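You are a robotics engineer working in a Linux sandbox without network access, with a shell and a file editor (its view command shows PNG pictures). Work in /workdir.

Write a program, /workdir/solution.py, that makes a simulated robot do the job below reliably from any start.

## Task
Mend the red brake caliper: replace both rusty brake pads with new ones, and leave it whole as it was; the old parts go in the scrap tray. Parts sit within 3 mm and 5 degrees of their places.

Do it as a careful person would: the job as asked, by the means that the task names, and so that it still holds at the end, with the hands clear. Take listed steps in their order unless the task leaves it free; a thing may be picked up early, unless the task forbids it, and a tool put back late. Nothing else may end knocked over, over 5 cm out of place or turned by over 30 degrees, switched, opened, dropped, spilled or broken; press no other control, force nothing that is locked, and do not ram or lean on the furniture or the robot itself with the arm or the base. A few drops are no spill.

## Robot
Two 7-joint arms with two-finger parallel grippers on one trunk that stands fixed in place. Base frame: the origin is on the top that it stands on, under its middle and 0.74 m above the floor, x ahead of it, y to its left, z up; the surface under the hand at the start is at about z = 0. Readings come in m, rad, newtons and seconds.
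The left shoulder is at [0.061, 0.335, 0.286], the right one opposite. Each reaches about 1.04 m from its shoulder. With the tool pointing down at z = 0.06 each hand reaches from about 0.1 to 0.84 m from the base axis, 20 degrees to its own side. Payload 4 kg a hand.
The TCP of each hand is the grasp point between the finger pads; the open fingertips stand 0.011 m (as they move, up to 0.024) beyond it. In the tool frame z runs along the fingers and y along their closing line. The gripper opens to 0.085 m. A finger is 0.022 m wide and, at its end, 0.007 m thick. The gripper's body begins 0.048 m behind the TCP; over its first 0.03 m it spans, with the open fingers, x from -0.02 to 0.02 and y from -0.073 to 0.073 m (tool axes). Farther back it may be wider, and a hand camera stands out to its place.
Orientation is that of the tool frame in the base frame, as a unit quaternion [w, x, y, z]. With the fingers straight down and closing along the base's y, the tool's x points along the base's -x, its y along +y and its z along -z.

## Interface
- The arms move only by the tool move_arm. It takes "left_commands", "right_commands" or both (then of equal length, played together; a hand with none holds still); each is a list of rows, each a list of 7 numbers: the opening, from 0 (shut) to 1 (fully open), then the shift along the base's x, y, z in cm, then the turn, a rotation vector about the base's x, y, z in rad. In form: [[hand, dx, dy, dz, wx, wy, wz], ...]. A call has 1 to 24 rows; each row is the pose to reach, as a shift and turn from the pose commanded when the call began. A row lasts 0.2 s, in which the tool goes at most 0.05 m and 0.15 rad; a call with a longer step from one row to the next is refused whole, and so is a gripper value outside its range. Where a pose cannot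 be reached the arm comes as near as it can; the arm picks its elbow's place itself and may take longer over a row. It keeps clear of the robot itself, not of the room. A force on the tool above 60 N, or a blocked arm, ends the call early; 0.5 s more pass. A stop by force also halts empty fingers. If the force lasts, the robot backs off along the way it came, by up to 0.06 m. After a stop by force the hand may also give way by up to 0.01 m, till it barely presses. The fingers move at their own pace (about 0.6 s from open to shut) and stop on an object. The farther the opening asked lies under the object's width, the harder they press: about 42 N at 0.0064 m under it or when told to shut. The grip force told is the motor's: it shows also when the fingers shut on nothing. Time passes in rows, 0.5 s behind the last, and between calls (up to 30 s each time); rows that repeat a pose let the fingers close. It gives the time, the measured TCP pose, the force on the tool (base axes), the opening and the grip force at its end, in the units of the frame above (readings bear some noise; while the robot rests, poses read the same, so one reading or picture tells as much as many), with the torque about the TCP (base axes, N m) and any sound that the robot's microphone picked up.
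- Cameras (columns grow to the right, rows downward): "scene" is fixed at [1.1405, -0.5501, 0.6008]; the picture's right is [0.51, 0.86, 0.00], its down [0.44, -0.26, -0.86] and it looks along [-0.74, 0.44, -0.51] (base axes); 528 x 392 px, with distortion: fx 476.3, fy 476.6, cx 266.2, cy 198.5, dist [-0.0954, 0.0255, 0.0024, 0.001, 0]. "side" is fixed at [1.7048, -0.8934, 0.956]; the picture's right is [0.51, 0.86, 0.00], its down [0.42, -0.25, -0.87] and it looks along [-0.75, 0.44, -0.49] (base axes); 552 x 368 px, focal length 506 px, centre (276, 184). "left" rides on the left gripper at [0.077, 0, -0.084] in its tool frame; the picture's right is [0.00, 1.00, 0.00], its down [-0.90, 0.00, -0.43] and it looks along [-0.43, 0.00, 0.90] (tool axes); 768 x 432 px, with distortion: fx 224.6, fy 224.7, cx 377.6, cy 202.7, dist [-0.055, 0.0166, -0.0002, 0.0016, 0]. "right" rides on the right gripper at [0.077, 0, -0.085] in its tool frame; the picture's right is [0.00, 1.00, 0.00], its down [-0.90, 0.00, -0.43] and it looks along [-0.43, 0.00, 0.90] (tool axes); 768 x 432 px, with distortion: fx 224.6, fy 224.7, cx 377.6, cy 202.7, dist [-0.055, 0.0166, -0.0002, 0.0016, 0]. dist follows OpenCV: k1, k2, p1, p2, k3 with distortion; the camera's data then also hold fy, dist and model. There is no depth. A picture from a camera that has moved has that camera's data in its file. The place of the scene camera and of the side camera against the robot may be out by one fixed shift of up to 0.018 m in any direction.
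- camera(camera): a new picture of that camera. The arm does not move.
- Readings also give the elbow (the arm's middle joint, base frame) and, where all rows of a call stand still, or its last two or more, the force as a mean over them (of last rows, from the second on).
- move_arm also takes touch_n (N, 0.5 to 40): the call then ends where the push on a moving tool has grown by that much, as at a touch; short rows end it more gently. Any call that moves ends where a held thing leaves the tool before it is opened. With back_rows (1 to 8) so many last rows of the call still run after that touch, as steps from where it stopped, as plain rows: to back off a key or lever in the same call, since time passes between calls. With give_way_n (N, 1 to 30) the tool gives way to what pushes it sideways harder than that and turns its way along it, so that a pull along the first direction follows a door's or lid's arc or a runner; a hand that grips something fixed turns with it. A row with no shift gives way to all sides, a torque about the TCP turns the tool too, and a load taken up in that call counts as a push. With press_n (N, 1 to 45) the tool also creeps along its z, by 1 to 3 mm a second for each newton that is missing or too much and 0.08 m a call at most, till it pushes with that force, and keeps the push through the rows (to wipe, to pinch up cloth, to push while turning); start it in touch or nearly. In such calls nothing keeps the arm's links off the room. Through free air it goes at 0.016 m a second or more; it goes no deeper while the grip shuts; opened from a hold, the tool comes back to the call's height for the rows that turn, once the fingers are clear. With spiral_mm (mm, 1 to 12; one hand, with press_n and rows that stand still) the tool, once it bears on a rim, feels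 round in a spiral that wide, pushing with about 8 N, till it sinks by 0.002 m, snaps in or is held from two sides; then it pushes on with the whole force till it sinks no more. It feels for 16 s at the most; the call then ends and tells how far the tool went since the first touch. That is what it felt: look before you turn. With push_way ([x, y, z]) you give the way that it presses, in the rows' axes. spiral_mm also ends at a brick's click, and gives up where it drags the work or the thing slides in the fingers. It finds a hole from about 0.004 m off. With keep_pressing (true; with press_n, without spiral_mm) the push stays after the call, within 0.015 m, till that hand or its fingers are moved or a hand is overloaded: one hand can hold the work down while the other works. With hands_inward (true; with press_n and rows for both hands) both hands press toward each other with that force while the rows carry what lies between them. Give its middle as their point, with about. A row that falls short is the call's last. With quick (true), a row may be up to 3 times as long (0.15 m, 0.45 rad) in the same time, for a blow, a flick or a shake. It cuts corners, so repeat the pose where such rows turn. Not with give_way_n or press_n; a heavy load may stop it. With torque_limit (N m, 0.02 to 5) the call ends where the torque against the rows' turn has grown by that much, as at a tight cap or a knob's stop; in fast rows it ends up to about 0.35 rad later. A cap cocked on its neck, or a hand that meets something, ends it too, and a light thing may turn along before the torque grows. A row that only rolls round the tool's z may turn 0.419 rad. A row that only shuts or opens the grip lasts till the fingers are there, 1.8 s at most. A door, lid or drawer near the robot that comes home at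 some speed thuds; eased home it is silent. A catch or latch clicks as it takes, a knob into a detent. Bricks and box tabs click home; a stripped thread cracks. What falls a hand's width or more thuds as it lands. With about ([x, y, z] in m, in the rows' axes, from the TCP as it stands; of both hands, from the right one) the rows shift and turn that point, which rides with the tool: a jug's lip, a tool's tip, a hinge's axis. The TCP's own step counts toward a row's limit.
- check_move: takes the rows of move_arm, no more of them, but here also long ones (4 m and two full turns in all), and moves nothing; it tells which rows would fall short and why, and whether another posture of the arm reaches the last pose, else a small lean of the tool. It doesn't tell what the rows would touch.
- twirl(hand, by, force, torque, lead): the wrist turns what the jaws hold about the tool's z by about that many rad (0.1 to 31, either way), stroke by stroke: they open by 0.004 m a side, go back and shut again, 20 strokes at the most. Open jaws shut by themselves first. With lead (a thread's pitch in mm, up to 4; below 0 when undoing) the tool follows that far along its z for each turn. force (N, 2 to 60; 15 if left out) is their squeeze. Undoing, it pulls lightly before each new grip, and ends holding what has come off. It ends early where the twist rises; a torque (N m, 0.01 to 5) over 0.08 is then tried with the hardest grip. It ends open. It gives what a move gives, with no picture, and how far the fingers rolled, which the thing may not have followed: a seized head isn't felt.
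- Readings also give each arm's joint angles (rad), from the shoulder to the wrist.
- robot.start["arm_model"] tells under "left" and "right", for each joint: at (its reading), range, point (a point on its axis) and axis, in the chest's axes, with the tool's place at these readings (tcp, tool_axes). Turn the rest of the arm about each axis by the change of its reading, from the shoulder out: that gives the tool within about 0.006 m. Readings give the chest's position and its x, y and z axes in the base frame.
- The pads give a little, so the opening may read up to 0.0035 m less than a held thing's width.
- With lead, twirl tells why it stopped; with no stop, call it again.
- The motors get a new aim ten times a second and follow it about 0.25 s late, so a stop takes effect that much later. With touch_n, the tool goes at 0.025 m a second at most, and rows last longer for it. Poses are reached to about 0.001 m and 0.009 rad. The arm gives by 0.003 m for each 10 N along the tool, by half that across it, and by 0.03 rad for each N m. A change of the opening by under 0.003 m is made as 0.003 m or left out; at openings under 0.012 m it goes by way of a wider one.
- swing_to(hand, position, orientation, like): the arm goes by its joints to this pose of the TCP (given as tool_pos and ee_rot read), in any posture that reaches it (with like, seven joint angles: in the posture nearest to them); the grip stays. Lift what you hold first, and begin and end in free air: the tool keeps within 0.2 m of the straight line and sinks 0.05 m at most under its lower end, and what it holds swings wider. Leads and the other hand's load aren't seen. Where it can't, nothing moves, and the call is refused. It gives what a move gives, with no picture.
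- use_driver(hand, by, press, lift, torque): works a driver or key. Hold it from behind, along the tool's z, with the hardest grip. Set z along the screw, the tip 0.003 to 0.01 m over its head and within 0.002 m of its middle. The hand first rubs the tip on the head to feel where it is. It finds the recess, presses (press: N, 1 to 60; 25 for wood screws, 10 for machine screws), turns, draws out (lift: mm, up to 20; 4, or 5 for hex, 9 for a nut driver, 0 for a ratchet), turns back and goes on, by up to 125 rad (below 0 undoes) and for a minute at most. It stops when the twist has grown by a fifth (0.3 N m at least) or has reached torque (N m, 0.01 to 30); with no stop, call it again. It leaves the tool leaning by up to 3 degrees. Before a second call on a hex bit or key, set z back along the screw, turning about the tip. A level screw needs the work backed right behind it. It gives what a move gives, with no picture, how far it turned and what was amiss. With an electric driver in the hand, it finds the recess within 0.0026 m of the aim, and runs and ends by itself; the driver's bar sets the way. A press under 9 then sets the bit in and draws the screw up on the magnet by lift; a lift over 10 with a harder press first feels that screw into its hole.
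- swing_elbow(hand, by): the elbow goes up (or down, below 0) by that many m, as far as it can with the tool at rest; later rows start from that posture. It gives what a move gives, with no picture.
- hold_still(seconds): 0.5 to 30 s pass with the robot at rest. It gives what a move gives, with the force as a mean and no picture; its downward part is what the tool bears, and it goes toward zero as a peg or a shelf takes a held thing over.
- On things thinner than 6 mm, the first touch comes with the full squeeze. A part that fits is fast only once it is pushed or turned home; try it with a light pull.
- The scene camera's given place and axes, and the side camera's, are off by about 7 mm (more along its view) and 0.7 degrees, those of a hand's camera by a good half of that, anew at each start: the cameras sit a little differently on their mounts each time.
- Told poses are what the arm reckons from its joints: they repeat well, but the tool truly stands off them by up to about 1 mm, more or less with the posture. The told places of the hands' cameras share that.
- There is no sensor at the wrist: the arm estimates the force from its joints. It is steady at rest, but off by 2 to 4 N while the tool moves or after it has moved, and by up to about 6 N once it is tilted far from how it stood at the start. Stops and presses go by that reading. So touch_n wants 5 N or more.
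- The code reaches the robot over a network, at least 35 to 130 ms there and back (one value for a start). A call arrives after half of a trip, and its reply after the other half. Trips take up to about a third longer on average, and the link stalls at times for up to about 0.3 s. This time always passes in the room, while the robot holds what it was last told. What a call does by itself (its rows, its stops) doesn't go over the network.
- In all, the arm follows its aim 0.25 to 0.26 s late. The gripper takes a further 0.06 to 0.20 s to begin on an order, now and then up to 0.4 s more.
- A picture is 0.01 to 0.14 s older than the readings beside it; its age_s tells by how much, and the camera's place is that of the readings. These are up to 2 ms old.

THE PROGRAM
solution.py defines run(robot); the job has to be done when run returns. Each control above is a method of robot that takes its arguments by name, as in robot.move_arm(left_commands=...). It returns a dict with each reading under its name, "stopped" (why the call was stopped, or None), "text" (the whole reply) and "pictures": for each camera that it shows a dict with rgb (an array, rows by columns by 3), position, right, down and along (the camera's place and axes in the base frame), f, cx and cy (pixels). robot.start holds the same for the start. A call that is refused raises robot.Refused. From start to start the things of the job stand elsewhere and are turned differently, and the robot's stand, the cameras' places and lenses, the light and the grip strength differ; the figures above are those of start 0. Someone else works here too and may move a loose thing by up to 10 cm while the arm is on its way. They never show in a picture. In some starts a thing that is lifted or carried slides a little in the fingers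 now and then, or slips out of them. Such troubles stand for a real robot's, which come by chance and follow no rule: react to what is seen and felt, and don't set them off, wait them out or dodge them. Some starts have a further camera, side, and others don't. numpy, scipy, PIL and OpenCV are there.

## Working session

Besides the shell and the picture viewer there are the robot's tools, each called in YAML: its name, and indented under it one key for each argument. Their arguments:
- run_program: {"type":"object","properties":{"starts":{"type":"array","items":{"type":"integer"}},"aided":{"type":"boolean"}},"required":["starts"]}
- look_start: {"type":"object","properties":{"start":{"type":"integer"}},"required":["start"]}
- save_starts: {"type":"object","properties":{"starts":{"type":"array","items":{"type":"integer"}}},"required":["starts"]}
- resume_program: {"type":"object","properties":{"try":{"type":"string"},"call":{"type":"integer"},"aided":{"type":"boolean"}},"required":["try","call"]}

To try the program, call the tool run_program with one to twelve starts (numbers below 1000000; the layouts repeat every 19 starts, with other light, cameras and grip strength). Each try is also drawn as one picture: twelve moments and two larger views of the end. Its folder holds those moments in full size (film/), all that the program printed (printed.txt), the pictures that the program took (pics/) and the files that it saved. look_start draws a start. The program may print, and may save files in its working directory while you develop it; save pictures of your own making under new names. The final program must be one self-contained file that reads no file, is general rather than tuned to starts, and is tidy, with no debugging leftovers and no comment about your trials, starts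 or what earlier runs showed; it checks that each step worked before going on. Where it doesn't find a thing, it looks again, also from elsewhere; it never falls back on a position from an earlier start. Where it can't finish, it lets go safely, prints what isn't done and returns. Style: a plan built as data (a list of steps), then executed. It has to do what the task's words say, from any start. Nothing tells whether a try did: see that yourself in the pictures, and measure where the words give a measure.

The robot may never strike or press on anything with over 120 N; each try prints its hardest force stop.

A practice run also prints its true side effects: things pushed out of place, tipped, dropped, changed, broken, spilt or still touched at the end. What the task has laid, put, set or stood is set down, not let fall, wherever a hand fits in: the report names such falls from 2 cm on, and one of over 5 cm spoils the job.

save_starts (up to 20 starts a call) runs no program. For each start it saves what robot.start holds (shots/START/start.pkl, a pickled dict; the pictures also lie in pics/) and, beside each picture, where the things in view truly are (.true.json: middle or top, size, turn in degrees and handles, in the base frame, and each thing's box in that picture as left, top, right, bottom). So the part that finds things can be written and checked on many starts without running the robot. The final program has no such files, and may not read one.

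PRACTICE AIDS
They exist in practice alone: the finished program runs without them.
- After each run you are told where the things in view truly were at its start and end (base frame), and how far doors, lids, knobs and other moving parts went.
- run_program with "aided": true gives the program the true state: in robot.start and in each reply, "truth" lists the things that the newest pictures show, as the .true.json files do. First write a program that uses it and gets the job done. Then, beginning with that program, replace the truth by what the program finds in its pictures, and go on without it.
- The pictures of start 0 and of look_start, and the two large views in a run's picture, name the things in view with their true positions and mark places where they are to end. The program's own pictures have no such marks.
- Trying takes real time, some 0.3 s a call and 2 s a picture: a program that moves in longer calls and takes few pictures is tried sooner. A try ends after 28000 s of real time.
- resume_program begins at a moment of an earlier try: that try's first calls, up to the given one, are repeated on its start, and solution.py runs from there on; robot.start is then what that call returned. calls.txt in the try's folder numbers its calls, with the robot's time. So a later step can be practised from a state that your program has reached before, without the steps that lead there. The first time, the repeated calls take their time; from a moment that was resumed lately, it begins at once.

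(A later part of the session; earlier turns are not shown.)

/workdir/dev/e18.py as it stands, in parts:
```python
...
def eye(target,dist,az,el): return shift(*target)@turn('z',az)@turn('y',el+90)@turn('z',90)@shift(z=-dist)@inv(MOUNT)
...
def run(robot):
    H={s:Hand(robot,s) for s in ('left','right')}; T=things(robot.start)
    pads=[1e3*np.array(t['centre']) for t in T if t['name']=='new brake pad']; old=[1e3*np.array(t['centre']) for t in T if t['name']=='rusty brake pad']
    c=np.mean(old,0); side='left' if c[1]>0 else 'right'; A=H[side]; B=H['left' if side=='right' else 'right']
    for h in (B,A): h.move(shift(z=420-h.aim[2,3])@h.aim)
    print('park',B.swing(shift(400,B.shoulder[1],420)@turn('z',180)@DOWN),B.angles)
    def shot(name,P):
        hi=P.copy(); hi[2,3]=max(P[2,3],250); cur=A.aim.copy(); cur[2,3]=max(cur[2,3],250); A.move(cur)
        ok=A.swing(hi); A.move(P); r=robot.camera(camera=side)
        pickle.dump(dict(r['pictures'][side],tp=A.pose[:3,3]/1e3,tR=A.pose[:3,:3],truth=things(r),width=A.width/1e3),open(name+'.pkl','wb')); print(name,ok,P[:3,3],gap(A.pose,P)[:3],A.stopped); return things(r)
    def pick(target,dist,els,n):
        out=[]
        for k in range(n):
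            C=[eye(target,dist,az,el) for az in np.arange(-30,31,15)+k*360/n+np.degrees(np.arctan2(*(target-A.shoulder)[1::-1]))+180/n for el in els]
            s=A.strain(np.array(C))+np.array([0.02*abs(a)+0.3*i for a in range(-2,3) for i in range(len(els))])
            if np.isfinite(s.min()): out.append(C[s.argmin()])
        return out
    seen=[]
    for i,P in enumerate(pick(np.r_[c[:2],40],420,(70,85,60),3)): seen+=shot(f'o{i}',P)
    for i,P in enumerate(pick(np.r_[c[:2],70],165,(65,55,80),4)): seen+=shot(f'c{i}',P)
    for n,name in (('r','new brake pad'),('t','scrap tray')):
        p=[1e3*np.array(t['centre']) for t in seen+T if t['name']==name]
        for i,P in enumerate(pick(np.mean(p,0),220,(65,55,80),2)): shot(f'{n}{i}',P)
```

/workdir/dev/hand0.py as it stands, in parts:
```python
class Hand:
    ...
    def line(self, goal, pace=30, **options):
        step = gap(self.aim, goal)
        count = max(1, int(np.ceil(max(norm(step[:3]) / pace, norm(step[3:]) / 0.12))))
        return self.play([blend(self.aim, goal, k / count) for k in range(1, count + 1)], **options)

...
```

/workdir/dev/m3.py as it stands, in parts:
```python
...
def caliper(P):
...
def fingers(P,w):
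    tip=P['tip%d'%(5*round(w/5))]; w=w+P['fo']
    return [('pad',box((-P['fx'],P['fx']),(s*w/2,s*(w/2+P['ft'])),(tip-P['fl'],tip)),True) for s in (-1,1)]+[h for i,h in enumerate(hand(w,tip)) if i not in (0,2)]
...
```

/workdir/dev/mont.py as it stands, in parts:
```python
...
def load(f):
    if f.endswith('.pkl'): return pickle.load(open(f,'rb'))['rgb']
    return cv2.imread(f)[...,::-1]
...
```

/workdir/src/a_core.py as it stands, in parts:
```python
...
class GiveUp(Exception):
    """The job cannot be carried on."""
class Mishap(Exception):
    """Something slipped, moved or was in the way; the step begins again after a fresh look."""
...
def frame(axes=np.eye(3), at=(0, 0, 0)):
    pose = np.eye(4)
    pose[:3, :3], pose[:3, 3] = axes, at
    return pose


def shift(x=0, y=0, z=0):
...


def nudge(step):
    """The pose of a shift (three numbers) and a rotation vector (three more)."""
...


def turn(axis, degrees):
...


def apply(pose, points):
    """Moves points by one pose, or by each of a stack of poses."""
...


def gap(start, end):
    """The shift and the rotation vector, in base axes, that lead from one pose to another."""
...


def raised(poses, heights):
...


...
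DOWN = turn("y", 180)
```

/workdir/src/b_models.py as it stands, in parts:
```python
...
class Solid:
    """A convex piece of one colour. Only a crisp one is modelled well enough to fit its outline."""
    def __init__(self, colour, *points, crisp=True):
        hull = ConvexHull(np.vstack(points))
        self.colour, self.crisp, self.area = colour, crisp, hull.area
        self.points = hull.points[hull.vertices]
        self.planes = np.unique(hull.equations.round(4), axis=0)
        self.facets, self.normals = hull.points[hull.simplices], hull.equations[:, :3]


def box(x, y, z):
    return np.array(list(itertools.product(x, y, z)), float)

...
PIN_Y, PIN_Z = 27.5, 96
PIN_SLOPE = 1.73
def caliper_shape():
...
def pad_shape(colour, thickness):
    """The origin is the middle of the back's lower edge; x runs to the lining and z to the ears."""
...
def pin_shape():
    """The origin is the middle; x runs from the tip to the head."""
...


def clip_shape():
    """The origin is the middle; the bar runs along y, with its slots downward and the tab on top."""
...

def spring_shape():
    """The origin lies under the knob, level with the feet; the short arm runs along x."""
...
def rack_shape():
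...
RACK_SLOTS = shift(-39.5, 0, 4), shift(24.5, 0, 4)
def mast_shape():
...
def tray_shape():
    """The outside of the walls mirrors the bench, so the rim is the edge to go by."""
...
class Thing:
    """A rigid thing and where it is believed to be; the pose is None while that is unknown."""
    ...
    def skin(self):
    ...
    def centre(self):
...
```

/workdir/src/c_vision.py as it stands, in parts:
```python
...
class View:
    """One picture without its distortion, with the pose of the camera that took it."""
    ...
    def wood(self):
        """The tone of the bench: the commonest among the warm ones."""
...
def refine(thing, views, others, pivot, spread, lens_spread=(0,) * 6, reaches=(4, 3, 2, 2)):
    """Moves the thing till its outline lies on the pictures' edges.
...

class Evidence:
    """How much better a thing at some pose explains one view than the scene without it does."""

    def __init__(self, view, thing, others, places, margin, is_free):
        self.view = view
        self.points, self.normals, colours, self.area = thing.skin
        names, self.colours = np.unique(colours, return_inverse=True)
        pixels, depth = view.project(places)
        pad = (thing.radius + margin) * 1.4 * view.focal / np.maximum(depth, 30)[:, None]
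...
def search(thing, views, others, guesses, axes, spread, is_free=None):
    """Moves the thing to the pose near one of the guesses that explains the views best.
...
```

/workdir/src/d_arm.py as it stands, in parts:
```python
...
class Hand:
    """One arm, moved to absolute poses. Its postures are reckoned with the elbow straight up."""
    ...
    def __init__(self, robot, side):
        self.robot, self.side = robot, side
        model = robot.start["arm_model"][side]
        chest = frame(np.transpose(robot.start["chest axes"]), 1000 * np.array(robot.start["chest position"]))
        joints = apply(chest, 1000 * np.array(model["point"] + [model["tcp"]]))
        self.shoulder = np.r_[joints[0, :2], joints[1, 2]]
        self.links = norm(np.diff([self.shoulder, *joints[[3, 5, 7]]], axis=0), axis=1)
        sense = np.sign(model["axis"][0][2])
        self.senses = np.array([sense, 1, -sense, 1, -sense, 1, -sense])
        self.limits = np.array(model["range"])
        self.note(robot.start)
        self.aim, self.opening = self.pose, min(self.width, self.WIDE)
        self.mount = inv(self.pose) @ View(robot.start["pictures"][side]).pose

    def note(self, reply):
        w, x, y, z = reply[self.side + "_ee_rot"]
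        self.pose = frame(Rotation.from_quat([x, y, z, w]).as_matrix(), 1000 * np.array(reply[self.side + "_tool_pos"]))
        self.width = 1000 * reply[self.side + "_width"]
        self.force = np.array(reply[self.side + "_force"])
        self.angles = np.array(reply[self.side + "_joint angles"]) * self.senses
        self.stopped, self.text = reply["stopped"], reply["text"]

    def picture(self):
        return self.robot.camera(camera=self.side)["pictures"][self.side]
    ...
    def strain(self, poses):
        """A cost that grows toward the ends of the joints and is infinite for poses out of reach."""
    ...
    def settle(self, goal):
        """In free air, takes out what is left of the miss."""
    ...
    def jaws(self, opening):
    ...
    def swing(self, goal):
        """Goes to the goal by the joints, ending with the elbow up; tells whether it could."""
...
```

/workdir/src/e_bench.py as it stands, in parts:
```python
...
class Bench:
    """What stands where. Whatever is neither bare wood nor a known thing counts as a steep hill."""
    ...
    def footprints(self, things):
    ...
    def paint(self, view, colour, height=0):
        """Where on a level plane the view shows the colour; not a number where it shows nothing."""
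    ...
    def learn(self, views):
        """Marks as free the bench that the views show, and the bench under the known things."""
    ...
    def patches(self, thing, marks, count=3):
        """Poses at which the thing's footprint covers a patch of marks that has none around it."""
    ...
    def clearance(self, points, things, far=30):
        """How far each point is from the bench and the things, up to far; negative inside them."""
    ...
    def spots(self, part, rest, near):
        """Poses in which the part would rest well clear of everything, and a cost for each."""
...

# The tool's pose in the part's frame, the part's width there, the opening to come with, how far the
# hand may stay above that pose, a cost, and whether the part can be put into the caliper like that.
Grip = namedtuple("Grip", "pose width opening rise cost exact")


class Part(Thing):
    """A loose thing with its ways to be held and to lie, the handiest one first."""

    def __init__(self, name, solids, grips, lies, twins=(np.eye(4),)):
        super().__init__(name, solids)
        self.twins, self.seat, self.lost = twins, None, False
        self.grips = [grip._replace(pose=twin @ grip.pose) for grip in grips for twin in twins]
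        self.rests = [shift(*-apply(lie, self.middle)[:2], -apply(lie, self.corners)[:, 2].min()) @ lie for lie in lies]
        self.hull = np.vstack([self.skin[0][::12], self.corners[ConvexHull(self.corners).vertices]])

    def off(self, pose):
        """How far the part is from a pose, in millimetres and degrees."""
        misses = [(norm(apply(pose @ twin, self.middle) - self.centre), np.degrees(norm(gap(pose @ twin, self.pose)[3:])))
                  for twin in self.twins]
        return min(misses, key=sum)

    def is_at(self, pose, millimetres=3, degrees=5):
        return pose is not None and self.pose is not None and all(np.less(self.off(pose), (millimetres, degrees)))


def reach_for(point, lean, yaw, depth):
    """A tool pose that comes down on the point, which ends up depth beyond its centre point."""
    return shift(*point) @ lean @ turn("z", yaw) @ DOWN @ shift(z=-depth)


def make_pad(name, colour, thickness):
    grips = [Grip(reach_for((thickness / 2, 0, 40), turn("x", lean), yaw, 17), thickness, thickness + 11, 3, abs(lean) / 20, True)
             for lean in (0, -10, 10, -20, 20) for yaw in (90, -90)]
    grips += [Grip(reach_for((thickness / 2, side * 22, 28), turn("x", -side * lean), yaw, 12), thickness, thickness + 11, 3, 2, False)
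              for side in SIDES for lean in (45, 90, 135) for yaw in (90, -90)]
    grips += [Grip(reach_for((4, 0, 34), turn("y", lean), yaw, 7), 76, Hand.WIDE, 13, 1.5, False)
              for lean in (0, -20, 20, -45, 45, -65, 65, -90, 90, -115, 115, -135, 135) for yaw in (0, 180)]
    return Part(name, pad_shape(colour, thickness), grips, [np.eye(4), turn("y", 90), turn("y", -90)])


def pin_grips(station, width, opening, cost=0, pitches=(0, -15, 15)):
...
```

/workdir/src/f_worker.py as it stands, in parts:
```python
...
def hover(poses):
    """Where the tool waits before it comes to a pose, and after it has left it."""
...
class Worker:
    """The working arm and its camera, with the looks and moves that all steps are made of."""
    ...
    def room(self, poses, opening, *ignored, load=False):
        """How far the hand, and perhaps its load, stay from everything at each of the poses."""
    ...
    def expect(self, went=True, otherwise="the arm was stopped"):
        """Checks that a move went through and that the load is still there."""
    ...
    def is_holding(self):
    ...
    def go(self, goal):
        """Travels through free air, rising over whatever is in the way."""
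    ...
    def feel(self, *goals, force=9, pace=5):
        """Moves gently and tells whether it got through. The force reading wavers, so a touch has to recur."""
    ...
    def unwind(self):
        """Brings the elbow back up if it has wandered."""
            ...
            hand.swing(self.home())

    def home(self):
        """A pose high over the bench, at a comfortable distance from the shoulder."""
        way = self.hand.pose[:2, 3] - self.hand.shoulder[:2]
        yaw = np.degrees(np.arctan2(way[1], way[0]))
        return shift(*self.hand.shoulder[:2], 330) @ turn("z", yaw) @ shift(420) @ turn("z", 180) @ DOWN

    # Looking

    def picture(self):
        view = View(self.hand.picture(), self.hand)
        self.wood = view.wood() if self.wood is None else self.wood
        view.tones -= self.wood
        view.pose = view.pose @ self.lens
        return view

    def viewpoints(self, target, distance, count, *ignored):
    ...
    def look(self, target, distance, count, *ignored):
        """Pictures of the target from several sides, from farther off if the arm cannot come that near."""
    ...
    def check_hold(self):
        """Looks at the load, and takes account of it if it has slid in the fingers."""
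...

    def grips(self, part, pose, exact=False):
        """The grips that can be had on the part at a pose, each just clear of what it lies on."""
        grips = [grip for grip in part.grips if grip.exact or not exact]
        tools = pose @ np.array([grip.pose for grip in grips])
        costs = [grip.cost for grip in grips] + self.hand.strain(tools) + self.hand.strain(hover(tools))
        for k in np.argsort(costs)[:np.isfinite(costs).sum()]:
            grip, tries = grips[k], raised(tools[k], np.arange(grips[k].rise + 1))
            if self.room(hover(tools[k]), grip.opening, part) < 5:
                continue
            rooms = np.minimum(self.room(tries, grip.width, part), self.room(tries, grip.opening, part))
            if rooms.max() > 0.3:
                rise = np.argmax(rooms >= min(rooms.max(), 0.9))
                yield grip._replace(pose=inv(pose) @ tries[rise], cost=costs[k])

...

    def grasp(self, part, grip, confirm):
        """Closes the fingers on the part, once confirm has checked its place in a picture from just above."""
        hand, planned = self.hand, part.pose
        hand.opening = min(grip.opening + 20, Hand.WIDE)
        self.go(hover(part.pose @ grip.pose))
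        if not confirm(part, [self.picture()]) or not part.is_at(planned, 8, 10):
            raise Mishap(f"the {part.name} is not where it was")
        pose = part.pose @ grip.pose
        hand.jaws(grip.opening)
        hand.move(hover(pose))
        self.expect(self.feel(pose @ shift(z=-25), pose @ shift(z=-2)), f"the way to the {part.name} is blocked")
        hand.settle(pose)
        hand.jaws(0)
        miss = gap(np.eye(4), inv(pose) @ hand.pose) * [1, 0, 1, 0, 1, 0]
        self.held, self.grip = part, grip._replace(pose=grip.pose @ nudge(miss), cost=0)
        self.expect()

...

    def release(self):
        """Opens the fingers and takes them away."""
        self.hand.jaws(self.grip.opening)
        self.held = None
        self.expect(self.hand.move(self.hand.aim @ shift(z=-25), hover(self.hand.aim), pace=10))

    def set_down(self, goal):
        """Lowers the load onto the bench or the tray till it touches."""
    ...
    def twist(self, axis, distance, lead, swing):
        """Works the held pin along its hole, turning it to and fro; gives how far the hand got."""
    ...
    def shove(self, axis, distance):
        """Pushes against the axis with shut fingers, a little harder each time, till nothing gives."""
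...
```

```bash
cd /workdir; python3 - <<'E'
p='src/e_bench.py'; s=open(p).read()
a=s.index('# The tool\'s pose in the part'); b=s.index('@cache')
s=s[:a]+'''# The tool's pose in the part's frame, the part's width there, the opening to come with, how far the
# hand may stay above that pose, a cost, and whether the part can be put into the caliper like that.
Grip = namedtuple("Grip", "pose width opening rise cost exact")

# The way into a seat as offsets from it, the height from which on the part has entered, the force
# that then takes it home, and the sound that tells so.
Entry = namedtuple("Entry", "way entered force sound")


def reach_for(point, lean, yaw, depth):
    """A tool pose that comes down on the point, which ends up depth beyond its centre point."""
    return shift(*point) @ lean @ turn("z", yaw) @ DOWN @ shift(z=-depth)


class Part(Thing):
    """A loose thing with its ways to be held and to lie, the handiest one first."""

    TWINS = (np.eye(4),)

    def __init__(self, name, solids, grips, lies):
        super().__init__(name, solids)
        self.seat = None
        self.grips = [grip._replace(pose=twin @ grip.pose) for grip in grips for twin in self.TWINS]
        self.rests = [shift(*-apply(lie, self.middle)[:2], -apply(lie, self.corners)[:, 2].min()) @ lie for lie in lies]
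        self.hull = np.vstack([self.skin[0][::8], self.corners[ConvexHull(self.corners).vertices]])

    def is_at(self, pose, millimetres, degrees):
        return any(norm(apply(pose @ twin, self.middle) - self.centre) < millimetres
                   and norm(gap(pose @ twin, self.pose)[3:]) < np.radians(degrees) for twin in self.TWINS)

    def is_seated(self):
        return self.is_at(self.seat, 2.2, 4.5)

    def fittings(self):
        """The poses in the caliper that the part may have if it is near where it is believed to be."""
        return [self.seat] if norm(self.seat[:2, 3] - self.pose[:2, 3]) < 30 else []

    def levelled(self):
        """The pose with the part turned onto the nearest of its rests, and by how many degrees."""
        tilts = [(twin @ inv(rest))[:3, 2] for twin in self.TWINS for rest in self.rests]
        up = max((self.pose[:3, :3] @ tilt for tilt in tilts), key=lambda up: up[2])
        axis, angle = np.cross(up, [0, 0, 1]), np.arccos(min(up[2], 1))
        tilt = nudge([0, 0, 0, *axis / (norm(axis) + 1e-9) * angle])
        return shift(*self.centre) @ tilt @ shift(*-self.centre) @ self.pose, np.degrees(angle)


class Pad(Part):
    """It enters clear of the caliper's bosses, and then slides down along them."""

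    ENTRY = Entry([(4, 0, 72), (4, 0, 52), (-0.4, 0, 52)], 24, 18, "")

    def __init__(self, name, colour, thickness):
        faces, edges = (thickness, thickness + 11, 3), (76, Hand.WIDE, 13)
        grips = [Grip(reach_for((thickness / 2, 0, 40), turn("x", lean), yaw, 17), *faces, abs(lean) / 20, True)
                 for lean in (0, -10, 10, -20, 20) for yaw in (90, -90)]
        grips += [Grip(reach_for((thickness / 2, side * 22, 28), turn("x", -side * lean), yaw, 12), *faces, 2, False)
                  for side in SIDES for lean in (45, 90, 135) for yaw in (90, -90)]
        grips += [Grip(reach_for((4, 0, 34), turn("y", lean), yaw, 7), *edges, 1.5, False)
                  for lean in (0, -20, 20, -45, 45, -65, 65, -90, 90, -115, 115, -135, 135) for yaw in (0, 180)]
        super().__init__(name, pad_shape(colour, thickness), grips, [np.eye(4), turn("y", 90), turn("y", -90)])


class Clip(Part):
    TWINS = np.eye(4), turn("z", 180)
    ENTRY = Entry([(-1.5, 0, 30), (-1.5, 0, 19), (0, 0, 19)], 12, 40, "snap")

    def __init__(self, name):
        grips = [Grip(reach_for((0, 0, 8), turn("y", -lean), yaw, 19), 20, 34, 8, cost + (yaw != 0), lean < 50)
                 for lean, cost in ((30, 0), (20, 0.6), (45, 0.6), (0, 1), (65, 2), (90, 2), (120, 2)) for yaw in (0, 180)]
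        super().__init__(name, clip_shape(), grips, [turn("y", 90)])


class Spring(Part):
    TWINS = np.eye(4), turn("z", 180)
    ENTRY = Entry([(0, 0, 30), (0, 0, 12)], 1.8, 0, "")

    def __init__(self, name):
        grips = [Grip(reach_for((0, 0, 16), turn("z", yaw) @ turn("y", lean), 0, 18), 14, 26, 3, abs(lean) / 20 + yaw / 180, abs(lean) < 30)
                 for yaw in (0, 90) for lean in (0, -20, 20, -45, 45)]
        super().__init__(name, spring_shape(), grips, [np.eye(4)])


class Pin(Part):
    """Being round, it is always reckoned as turned so that its y axis is level."""

    FREE = 96
    ROLLS = 0, -12, 12, -24, 24, -36, 36

    def __init__(self, name):
        grips = [grip._replace(cost=grip.cost + cost, exact=exact)
                 for station, width, cost, exact in ((3, 6, 0, True), (45, 11, 1.5, False), (-22, 6, 3, False), (22, 6, 3, False))
                 for grip in self.grips_at(station, width, (0, -24, 24))]
        super().__init__(name, pin_shape(), grips, [turn("y", -PIN_SLOPE)])

    @staticmethod
    def grips_at(station, width, rolls=ROLLS, depth=17):
        return [Grip(reach_for((station, 0, 0), turn("x", roll) @ turn("y", pitch), yaw, depth), width, width + 15, 5,
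                     abs(roll) / 20 + abs(pitch) / 15 + (yaw == 0) / 4, True)
                for roll in rolls for pitch in (0, -15, 15) for yaw in (180, 0)]

    def unroll(self, up=(0, 0, 1)):
        _, y, z = np.array(up) @ self.pose[:3, :3]
        self.pose = self.pose @ turn("x", np.degrees(np.arctan2(-y, z)))

    def stand_out(self):
        """How far the pin stands out of its seat, or None if it is not in that hole."""
        pose = inv(self.seat) @ self.pose
        return pose[0, 3] if pose[0, 3] < 88 and norm(pose[1:3, 3]) < 6 and pose[0, 0] > 0.99 else None

    def fittings(self):
        out = self.stand_out()
        return [] if out is None else [self.seat @ shift(near) for near in range(0, 85, 4) if abs(near - out) < 30 or near < 5]

    def is_at(self, pose, millimetres, degrees):
        return norm(pose[:3, 3] - self.pose[:3, 3]) < millimetres and pose[:3, 0] @ self.pose[:3, 0] > np.cos(np.radians(degrees))

    def is_seated(self):
        return self.is_at(self.seat, 1.5, 4.5)

    def levelled(self):
        self.unroll()
        return super().levelled()


'''+s[b:]
open(p,'w').write(s)

p='src/f_worker.py'; s=open(p).read()
a=s.index('    def grips(self'); b=s.index('    def grasp(')
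s=s[:a]+'''    def reachable(self, part, pose, grips):
        """Those of the grips that can be had on the part at a pose, each just clear of what it lies on."""
        tools = pose @ np.array([grip.pose for grip in grips])
        costs = [grip.cost for grip in grips] + self.hand.strain(tools) + self.hand.strain(hover(tools))
        for k in np.argsort(costs)[:np.isfinite(costs).sum()]:
            grip, tries = grips[k], raised(tools[k], np.arange(grips[k].rise + 1))
            if self.room(hover(tools[k]), grip.opening, part) < 5:
                continue
            rooms = np.minimum(self.room(tries, grip.width, part), self.room(tries, grip.opening, part))
            if rooms.max() > 0.3:
                rise = np.argmax(rooms >= min(rooms.max(), 0.9))
                yield grip._replace(pose=inv(pose) @ tries[rise], cost=costs[k])

    def choose(self, part, grips, goals, costs=0, is_good=lambda goal: True):
        """The grip and the goal that strain the arm least and bump into nothing, or None.

        Each goal is a series of poses that the part has to pass. A part in the hand keeps its grip.
        """
        best, least, goals = None, np.inf, np.array(goals)
        for grip in [self.grip] if self.held else self.reachable(part, part.pose, grips):
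            if grip.cost >= least or not len(goals):
                break
            tools = goals @ grip.pose
            totals = grip.cost + costs + self.hand.strain(tools).max(1) + self.hand.strain(hover(tools[:, 0]))
            for k in np.argsort(totals)[:300]:
                if totals[k] >= least:
                    break
                if (self.room(np.array([tools[k, 0], hover(tools[k, 0])]), grip.opening, part).min() > 0
                        and self.room(tools[k], grip.width, part).min() > 0 and is_good(goals[k, 0])):
                    best, least = (grip, goals[k, 0]), totals[k]
        return best

'''+s[b:]
a=s.index('    def grasp('); b=s.index('    def release(')
s=s[:a]+'''    def approach(self, pose):
        """Comes gently from above to a pose."""
        self.expect(self.hand.move(hover(pose)))
        self.expect(self.feel(pose @ shift(z=-25), pose @ shift(z=-2)), "the way down is blocked")
        self.hand.settle(pose)

    def grasp(self, part, grip):
        hand, pose = self.hand, part.pose @ grip.pose
        hand.opening = grip.opening
        self.go(hover(pose))
        hand.jaws(grip.opening)
        self.approach(pose)
        hand.jaws(0)
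        miss = gap(np.eye(4), inv(pose) @ hand.pose) * [1, 0, 1, 0, 1, 0]
        self.held, self.grip = part, grip._replace(pose=grip.pose @ nudge(miss), cost=0)
        self.expect()

    def lift(self):
        goal = raised(self.hand.aim, 70)
        self.expect(self.feel(goal, force=15, pace=8) or self.hand.move(goal, pace=4), f"the {self.held.name} is stuck")

'''+s[b:]
s=s.replace('''    # Looking
''','''    def recover(self):
        """Gets the hand clear after a mishap, with its load if it still has it and that comes along."""
        hand = self.hand
        if self.held and not (self.is_holding() and self.can_lift()):
            hand.jaws(self.grip.opening)
            self.held = None
        hand.move(raised(hand.aim, np.clip(170 - hand.aim[2, 3], 0, 70)), pace=8, touch_n=15)

    def can_lift(self):
        return hand_is_free

    # Looking
''') if False else s
open(p,'w').write(s)
E
cat > src/g_job.py <<'E'


# ------------------------------------------------------------------------------------------ job

FLAT = np.array([1, 1, 0, 0, 0, 0.02])
FREE = np.array([1, 1, 1, 0.02, 0.02, 0.02])
TRIMS = (0, 0), (0, 0), (-1.2, 0), (0, 1.6), (0, -1.6), (1.2, 0), (-1.2, 3), (-1.2, -3)


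class Job:
    """What is known of the bench, and the steps of the repair."""

    def __init__(self, robot):
        self.robot, self.bench, self.worker = robot, Bench(), None
        self.hands = [Hand(robot, side) for side in ("left", "right")]
        self.caliper, self.rack = Thing("caliper", caliper_shape()), Thing("rack", rack_shape())
        self.tray, self.mast = Thing("scrap tray", tray_shape()), Thing("mast", mast_shape(), np.eye(4))
        self.parts = {part.name: part for part in (
            Clip("clip"), Spring("spring"), Pin("first pin"), Pin("second pin"), Pad("first old pad", "rust", 8),
            Pad("second old pad", "rust", 8), Pad("first new pad", "blue", 15), Pad("second new pad", "blue", 15))}
        self.bench.things = [self.mast, self.caliper, self.rack, self.tray, *self.parts.values()]

    # Finding the furniture

    def survey(self):
        """Finds the caliper, the rack and the tray, and learns how the hand camera sits on its mount."""
        for hand in self.hands:
            hand.move(raised(hand.aim, max(0, 420 - hand.aim[2, 3])))
        views = next(filter(None, map(self.overview, self.sightings())), None)
        if not views:
            raise GiveUp("the caliper was not found")
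        self.bench.learn(views)
        self.find_stand(self.tray, views)
        loaded = Thing("rack", rack_shape() + [solid.moved(slot) for slot in RACK_SLOTS for solid in pad_shape("blue", 15)])
        self.find_stand(loaded, views)
        self.rack.pose = loaded.pose
        slots = sorted((self.rack.pose @ slot for slot in RACK_SLOTS), key=lambda slot: norm(slot[:3, 3] - self.worker.hand.shoulder))
        self.parts["first new pad"].pose, self.parts["second new pad"].pose = slots
        self.bench.learn(views)
        close = self.worker.look(apply(self.caliper.pose, (0, 0, 70)), 165, 4, self.caliper)
        clip, merits = self.parts["clip"], []
        for _ in range(2):
            self.caliper.pose = self.caliper.pose @ turn("z", 180)
            self.fill_seats()
            merits.append(search(clip, close, self.bench.others(clip), [clip.seat], np.eye(3), FLAT)[1])
        self.caliper.pose = self.caliper.pose @ turn("z", 180 * (merits[0] > merits[1]))
        self.fill_seats()
        if self.calibrate(views + close, (6, 4, 3, 2, 2)) < 0.45:
            raise GiveUp("the caliper does not look as expected")
        self.fill_seats()
        self.bench.learn(views + close)

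    def sightings(self):
        """Places where the caliper may stand, from one camera after the other."""
        for name in ("scene", *self.robot.start["pictures"]):
            view = View(self.robot.camera(camera=name)["pictures"][name])
            view.tones -= view.wood()
            for pose in self.bench.patches(self.caliper, np.nan_to_num(self.bench.paint(view, "red", 60), nan=1), 2):
                if min(norm(pose[:2, 3] - hand.shoulder[:2]) for hand in self.hands) < 700:
                    yield pose

    def overview(self, guess):
        """Looks at a place from high up with the nearer arm; gives the views if the caliper is there."""
        hand, idle = sorted(self.hands, key=lambda hand: norm(guess[:2, 3] - hand.shoulder[:2]))
        self.worker = Worker(hand, self.bench, self.mast)
        idle.swing(shift(400, idle.shoulder[1], 420) @ turn("z", 180) @ DOWN)
        hand.swing(shift(400, hand.shoulder[1], 380) @ turn("z", 180) @ DOWN)
        views = self.worker.look(guess[:3, 3] + (0, 0, 40), 430, 3)
        guesses = [shift(x, y) @ guess @ turn("z", yaw) for x, y in itertools.product(range(-60, 61, 20), repeat=2)
                   for yaw in range(0, 180, 15)]
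        if views:
            search(self.caliper, views, [], guesses, np.eye(3), 8 * FLAT)
            starts = [self.caliper.pose @ turn("z", yaw) for yaw in (0, 90)]
            if best_fit(self.caliper, views, [], starts, 10 * FLAT) > 0.2 and self.calibrate(views, (8, 6, 4, 3)) > 0.45:
                return views
        self.caliper.pose = None

    def calibrate(self, views, reaches):
        fit, move = refine(self.caliper, views, self.bench.others(self.caliper), self.caliper.pose, 8 * FLAT,
                           (4, 4, 8, 0.008, 0.008, 0.008), reaches)
        self.worker.lens = self.worker.lens @ move
        return fit

    def fill_seats(self):
        seats = {"clip": shift(-41, 0, 106), "spring": shift(z=84), "first pin": shift(2, -PIN_Y, PIN_Z),
                 "second pin": shift(2, PIN_Y, PIN_Z)}
        for name, yaw in (("first", 180), ("second", 0)):
            seats[name + " old pad"] = seats[name + " new pad"] = turn("z", yaw) @ shift(-26, 0, 40)
        for name, part in self.parts.items():
            part.seat = self.caliper.pose @ seats[name]
            part.pose = part.pose if "new" in name else part.seat

    def find_stand(self, thing, views):
        """Finds the rack or the tray as a gap in the bench's wood; looks from other places if need be."""
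        for offset in (-300, 0), (300, 0), (0, -200), (0, 200), None:
            thing.pose, others, results = None, self.bench.others(thing), []
            for patch in self.bench.patches(thing, ~(self.bench.wood | self.bench.footprints(others))):
                spins = [patch @ turn("z", yaw) for yaw in range(0, 360, 30)]
                match = search(thing, views, others, spins, np.eye(3), 8 * FLAT)[1]
                results.append((match * best_fit(thing, views, others, [thing.pose], 5 * FLAT), thing.pose))
            merit, pose = max(results, key=lambda result: result[0])
            thing.pose = pose if merit > 0.3 else None
            if merit > 0.3:
                return
            if offset:
                views = views + self.worker.look(apply(self.caliper.pose, (*offset, 0)), 420, 1)
                self.bench.learn(views)
        raise GiveUp(f"the {thing.name} was not found")

    def track_tray(self, views):
        """Follows the tray if it has been moved, and tells whether it has stayed in its place."""
        tray, others, before = self.tray, self.bench.others(self.tray, *self.in_tray()), self.tray.pose
        contents = self.in_tray()
        for attempt in range(3):
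            if best_fit(tray, views, others + contents, [tray.pose], 4 * FLAT) > 0.4:
                break
            views = self.worker.look(tray.centre, 300 + 60 * attempt, 2, tray)
            guesses = [shift(x, y) @ before @ turn("z", yaw) for x, y in itertools.product(range(-140, 141, 20), repeat=2)
                       for yaw in range(0, 180, 15)]
            search(tray, views, others, guesses, np.eye(3), 8 * FLAT, self.bench.is_free)
        else:
            raise GiveUp("the scrap tray was lost from sight")
        stayed = norm(apply(before, tray.corners) - apply(tray.pose, tray.corners), axis=1).max() < 8
        for part in () if stayed else contents:
            part.pose = tray.pose @ inv(before) @ part.pose
        return stayed

    def in_tray(self):
        return [part for part in self.parts.values() if part is not self.worker.held and self.is_scrapped(part)]

    # Finding the parts

    def find(self, part):
        """Looks where the part should be, then around there, then all over the bench."""
        under = part.centre * (1, 1, 0)
        places = [(under, 300), (under, 420), *((thing.centre, 400) for thing in (self.caliper, self.rack, self.tray))]
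        for place in None, *places:
            if place and not self.spot(part, self.worker.look(*place, 2, part)):
                continue
            if self.measure(part, self.worker.look(part.centre, 170, 2, part)):
                return
        raise GiveUp(f"the {part.name} was not found")

    def spot(self, part, views):
        """Takes the part to be whatever the views show in its colours that nothing else accounts for."""
        others, before = self.bench.others(part), part.pose
        hints = [hint for view in views
                 for hint in Evidence(view, part, others, part.centre[None], 2000, self.bench.is_free).hints(30)]
        if hints:
            guesses = [shift(*hint) @ turn("z", yaw) @ lie for hint in hints for yaw in range(0, 360, 20) for lie in part.rests]
            if search(part, views, others, guesses, np.eye(3), FREE * (8, 8, 4, 10, 10, 10), self.bench.is_free)[0] > 0.08:
                return True
        part.pose = before
        return False

    def measure(self, part, views):
        """Fits the part to close views, and trades the result for an exact pose if it is near one."""
        others, fittings, starts = self.bench.others(part), part.fittings(), [part.pose]
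        if isinstance(part, Pin) and fittings and best_fit(part, views, others, fittings, (2, 0, 0, 0, 0, 0), (3, 2, 2)) > 0.45:
            return True
        fit = best_fit(part, views, others, starts + fittings[:1], 2 * FREE)
        if fit < 0.6:
            starts = [part.pose]
            search(part, views, others, starts, np.eye(3), 6 * FREE, self.bench.is_free)
            starts.append(part.pose)
            fit = best_fit(part, views, others, starts + ([part.pose] if self.spot(part, views) else []), 3 * FREE)
        level, tilt = part.levelled()
        drops = raised(level, np.arange(-4, 4.1, 0.25))
        rooms = self.bench.clearance(apply(drops, part.hull), others).min(1)
        if part.is_seated():
            part.pose = part.seat
        elif tilt < 8 and rooms[0] < -0.3 < rooms[-1]:
            part.pose = drops[np.argmax(rooms > -0.1)]
            best_fit(part, views, others, [part.pose], 2 * FLAT)
        return fit > 0.4

    def is_out(self, part):
        """Whether the part lies low, beside the caliper."""
        points = apply(inv(self.caliper.pose) @ part.pose, part.hull)
        return points[:, 2].min() < 8 and np.abs(points[:, :2]).max(1).min() > 70

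    def is_scrapped(self, part):
        points = apply(inv(self.tray.pose) @ part.pose, part.hull)
        return np.all(np.abs(points[:, :2]) < (87, 67)) and points[:, 2].min() < 15

    def is_seated(self, part):
        return part.is_seated()

    # Moving the parts

    def take(self, part, grip):
        """Picks the part up; if it lies loose, after a last look at it from just above."""
        worker, planned = self.worker, part.pose
        if worker.held:
            return
        if not part.is_seated():
            worker.hand.opening = Hand.WIDE
            worker.go(hover(part.pose @ grip.pose))
            views, others = [worker.picture()], self.bench.others(part)
            search(part, views, others, [planned], np.eye(3), 6 * FLAT, self.bench.is_free)
            if best_fit(part, views, others, [planned, part.pose], 3 * FLAT) < 0.4 or not part.is_at(planned, 8, 10):
                raise Mishap(f"the {part.name} is not where it was")
        worker.grasp(part, grip)
        worker.lift()

    def put_aside(self, part):
        """Sets the part on a free bit of the bench, if possible so that it can be fitted from there."""
        worker, exact = self.worker, [grip for grip in part.grips if grip.exact]
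        near = part.centre if self.is_out(part) and norm(part.centre - self.caliper.centre) < 250 else self.caliper.centre
        for rest in part.rests:
            def is_handy(goal):
                return rest is not part.rests[0] or any(worker.reachable(part, raised(goal, -5), exact))

            goals, costs = self.bench.spots(part, rest, near)
            choice = worker.choose(part, part.grips, raised(goals, 5)[:, None], costs, is_handy)
            if choice:
                self.take(part, choice[0])
                worker.go(hover(choice[1] @ worker.grip.pose))
                worker.check_hold()
                return worker.set_down(choice[1])
        raise Mishap(f"there is no way to move the {part.name}")

    def scrap(self, pad):
        """Leans the pad into a clear part of the tray and lets it slide off the fingers."""
        worker, goals, costs = self.worker, [], []
        if not worker.held:
            self.track_tray(worker.look(self.tray.centre, 230, 1, self.tray))
        for x, y, yaw, side in itertools.product(range(-40, 41, 10), (-12, 0, 12), range(0, 360, 30), SIDES):
            flat = shift(x, y, 5) @ turn("z", yaw) @ pad.rests[1 + (side < 0)]
            margin = (np.array([81, 61]) - np.abs(apply(flat, pad.corners)[:, :2])).min()
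            crowding = sum(max(0, 80 - norm(apply(self.tray.pose, (x, y, 5)) - other.centre)) for other in self.in_tray())
            for lean in (0, 45, 55) if margin > 4 else ():
                goals.append([self.tray.pose @ raised(flat, 3) @ turn("y", -side * lean)])
                costs.append(max(0, 12 - margin) / 5 + crowding / 10 + (40 - abs(x)) / 20 + (lean > 45))
        choice = worker.choose(pad, pad.grips, goals, costs)
        if not choice:
            return self.put_aside(pad)
        self.take(pad, choice[0])
        worker.go(hover(choice[1] @ worker.grip.pose))
        if self.track_tray([worker.check_hold()]):
            worker.set_down(choice[1])

    def fetch(self, part, goals, costs=0):
        """Takes the part so that it can be fitted and gives the goal; else sets it down for a new grip."""
        worker = self.worker
        choice = (not worker.held or worker.grip.exact) and worker.choose(part, [grip for grip in part.grips if grip.exact], goals, costs)
        if not choice:
            return self.put_aside(part)
        self.take(part, choice[0])
        return choice[1]

    def fit(self, part):
        """Lowers a pad, the spring or the clip into its seat, shifting it a little when it catches."""
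        worker, hand, entry = self.worker, self.worker.hand, part.ENTRY
        goal = self.fetch(part, [[part.seat @ twin] for twin in part.TWINS])
        if goal is None:
            return

        def tool(offset):
            return shift(*part.seat[:3, :3] @ (np.array(offset) + (*trim, 0))) @ goal @ worker.grip.pose

        def height():
            return (hand.pose @ inv(worker.grip.pose))[2, 3] - goal[2, 3]

        for trim in TRIMS:
            worker.go(tool(entry.way[0])) if trim is TRIMS[0] else worker.feel(tool(entry.way[0]), force=20)
            worker.check_hold()
            hand.settle(tool(entry.way[0]))
            if not worker.feel(*map(tool, entry.way[1:])):
                continue
            hand.settle(tool(entry.way[-1]))
            hand.heard = ""
            worker.feel(tool((*entry.way[-1][:2], -5)), force=8, pace=3)
            if entry.force and height() < entry.entered:
                worker.feel(tool((*entry.way[-1][:2], -14)), force=entry.force, pace=2)
            if entry.sound in hand.heard and (entry.sound or height() < min(entry.entered, 4)):
                worker.expect(hand.move(raised(hand.pose, 0.5)))
                return worker.release()
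        worker.grip = worker.grip._replace(exact=False)
        raise Mishap(f"the {part.name} does not go in")

    def stroke(self, pin, start, end, swing, roll=0):
        """The poses that a pin passes when it is worked along its hole."""
        return [pin.seat @ shift(out) @ turn("x", roll + angle) for out in (start, end) for angle in (0, -swing, swing)]

    def work(self, pin, station, width, end, lead, swing):
        """Grips a pin that is in its hole, and twists it along till it stands out by so much."""
        worker, out = self.worker, pin.stand_out()
        choice = worker.choose(pin, pin.grips_at(station, width), [self.stroke(pin, out, end, swing)])
        worker.expect(choice, f"the {pin.name} is out of reach")
        worker.grasp(pin, choice[0])
        worker.twist(pin.seat, end - out, lead, swing)

    def draw(self, pin):
        """Twists the pin out, first by its head, then with the fingers behind the head."""
        worker, out = self.worker, pin.stand_out()
        if out is not None and out < 26:
            self.work(pin, 51 - min(out, 4), 11, 32, 7, 17)
            return worker.release()
        if out is not None:
            self.work(pin, 25.5, 6, Pin.FREE + 2, 12, 11)
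            if pin.stand_out() is not None:
                return worker.release()
            pin.unroll(-worker.hand.pose[:3, 2])
            worker.grip = worker.grip._replace(pose=inv(pin.pose) @ worker.hand.pose, exact=False)
            worker.lift()
        self.put_aside(pin)

    def insert(self, pin):
        """Starts the pin in its hole; one that is in it is pushed on, or twisted if pushing did not do."""
        worker, out = self.worker, pin.stand_out()
        if out is None:
            return self.start(pin)
        if out > pin.pushed_from - 3:
            pin.pushed_from = np.inf
            self.work(pin, 51 - min(out, 4), 11, max(out - 30, 0) - 1, 7, 17)
            return worker.release()
        pin.pushed_from = out
        knuckles = [grip._replace(pose=grip.pose @ shift(y=2), opening=0) for grip in pin.grips_at(68, 0, depth=18)]
        choice = worker.choose(pin, knuckles, [self.stroke(pin, out, -7, 0)])
        worker.expect(choice, f"the {pin.name} is out of reach")
        worker.hand.opening = 0
        worker.go(hover(pin.pose @ choice[0].pose))
        worker.approach(pin.pose @ choice[0].pose)
        worker.shove(pin.seat, out + 5)
        pin.pose = pin.seat
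        worker.expect(worker.hand.move(hover(worker.hand.aim), pace=10))

    def start(self, pin):
        """Feels the tip into the hole, and twists the pin in till the hole bears it."""
        worker, hand = self.worker, self.worker.hand
        goal = self.fetch(pin, [self.stroke(pin, 97, 50, 14, roll) for roll in Pin.ROLLS], np.abs(Pin.ROLLS) / 20)
        if goal is None:
            return
        worker.go(raised(goal, 10) @ worker.grip.pose)
        for y, z in (0, 0), (0, 0), (0, 1.5), (0, -1.5), (1.5, 0), (-1.5, 0), (0, 3), (0, -3):
            before = shift(*pin.seat[:3, :3] @ (0, y, z)) @ goal
            worker.feel(before @ worker.grip.pose, force=25)
            worker.check_hold()
            hand.settle(before @ worker.grip.pose)
            worker.feel(before @ shift(-20) @ worker.grip.pose, force=7, pace=2)
            if (inv(pin.seat) @ pin.pose)[0, 3] < 86.7:
                worker.twist(pin.pose, 50 - (inv(pin.seat) @ pin.pose)[0, 3], 7, 14)
                worker.check_hold()
                if (inv(pin.seat) @ pin.pose)[0, 3] < 72:
                    pin.pushed_from = np.inf
                    return worker.release()
                break
        worker.feel(goal @ worker.grip.pose, force=40)
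        worker.grip = worker.grip._replace(exact=False)
        raise Mishap(f"the {pin.name} does not go in")

    # Running the plan

    def perform(self, step):
        """Acts and looks in turn till the part is seen to be where the step wants it."""
        part, worker, trouble = self.parts[step.part], self.worker, "it did not stay in place"
        for _ in range(12):
            if not worker.held and step.is_done(self, part):
                return
            try:
                worker.unwind()
                step.act(self, part)
            except Mishap as mishap:
                trouble = mishap
                self.recover()
            try:
                if not worker.held:
                    self.find(part)
            except Mishap:
                self.recover()
        raise GiveUp(trouble)

    def recover(self):
        """Gets the hand clear after a mishap. It keeps a load that it still has, unless that is stuck."""
        worker, hand = self.worker, self.worker.hand
        part, up = worker.held, raised(hand.aim, np.clip(180 - hand.aim[2, 3], 0, 70))
        stuck = isinstance(part, Pin) and part.stand_out() is not None
        if part and (stuck or not worker.is_holding() or not hand.move(up, pace=8, touch_n=25)):
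            hand.jaws(worker.grip.opening)
            worker.held = None
        hand.move(up, pace=8, touch_n=15)

    def withdraw(self):
        """Sets down whatever is still held, and takes the hand away."""
        worker = self.worker
        try:
            if worker.held:
                self.put_aside(worker.held)
            worker.hand.opening = Hand.WIDE
            worker.go(worker.home())
        except Mishap:
            self.recover()


Step = namedtuple("Step", "words part act is_done")

PLAN = [
    Step("pull the clip off", "clip", Job.put_aside, Job.is_out),
    Step("draw the first pin", "first pin", Job.draw, Job.is_out),
    Step("draw the second pin", "second pin", Job.draw, Job.is_out),
    Step("lift the spring off", "spring", Job.put_aside, Job.is_out),
    Step("scrap the first old pad", "first old pad", Job.scrap, Job.is_scrapped),
    Step("scrap the second old pad", "second old pad", Job.scrap, Job.is_scrapped),
    Step("fit the first new pad", "first new pad", Job.fit, Job.is_seated),
    Step("fit the second new pad", "second new pad", Job.fit, Job.is_seated),
    Step("put the spring back", "spring", Job.fit, Job.is_seated),
    Step("push the first pin home", "first pin", Job.insert, Job.is_seated),
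    Step("push the second pin home", "second pin", Job.insert, Job.is_seated),
    Step("snap the clip on", "clip", Job.fit, Job.is_seated),
]


def run(robot):
    job, remaining = Job(robot), list(PLAN)
    try:
        job.survey()
        while remaining:
            job.perform(remaining[0])
            remaining.pop(0)
        print("Both pads are replaced and the caliper is whole again.")
    except (GiveUp, Mishap, robot.Refused) as reason:
        print(f"Stopped, because {reason}. Not done: {'; '.join(step.words for step in remaining)}.")
    if job.worker:
        job.withdraw()
E
python3 - <<'E'
p='/workdir/src/c_vision.py'; s=open(p).read()
s=s.replace('''class Evidence:''','''def best_fit(thing, views, others, starts, spread, reaches=(6, 4, 3, 2)):
    """Refines the thing from each of the starts, leaves it at the best result and gives that one's fit."""
    results = []
    for start in starts:
        thing.pose = start
        pivot = frame(start[:3, :3] if spread[1] == 0 else np.eye(3), thing.centre)
        results.append((refine(thing, views, others, pivot, spread, reaches=reaches)[0], thing.pose))
    fit, thing.pose = max(results, key=lambda result: result[0])
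    return fit


class Evidence:''')
open(p,'w').write(s)
p='/workdir/src/b_models.py'; s=open(p).read()
s=s.replace('''hull.equations[:, :3]
''','''hull.equations[:, :3]

    def moved(self, pose):
        return Solid(self.colour, apply(pose, self.points), crisp=self.crisp)
''',1)
open(p,'w').write(s)
p='/workdir/src/d_arm.py'; s=open(p).read()
s=s.replace('''        self.note(robot.start)
''','''        self.heard = ""
        self.note(robot.start)
''')
s=s.replace('''reply["stopped"], reply["text"]
''','''reply["stopped"], reply["text"]
        self.heard += "".join(line for line in self.text.splitlines() if line.startswith("heard"))
''')
open(p,'w').write(s)
p='/workdir/src/e_bench.py'; s=open(p).read()
s=s.replace('''        super().__init__(name, pin_shape(), grips, [turn("y", -PIN_SLOPE)])
''','''        super().__init__(name, pin_shape(), grips, [turn("y", -PIN_SLOPE)])
        self.pushed_from = np.inf
''')
open(p,'w').write(s)
E
python3 -c "
exec(open('/workdir/dev/lib.py').read())
import pickle
st=pickle.load(open('shots/0/start.pkl','rb'))
class R: start=st
t=time.time(); j=Job(R); print(time.time()-t, j.hands[1].mount, {k:(len(p.hull),len(p.grips)) for k,p in j.parts.items()})
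"
```

```text
0.09139013290405273 [[  0.    -0.9   -0.43  76.03]
 [  1.     0.    -0.     0.27]
 [  0.    -0.43   0.9  -85.15]
 [  0.     0.     0.     1.  ]] {'clip': (96, 28), 'spring': (91, 20), 'first pin': (165, 72), 'second pin': (165, 72), 'first old pad': (102, 48), 'second old pad': (102, 48), 'first new pad': (106, 48), 'second new pad': (106, 48)}
```

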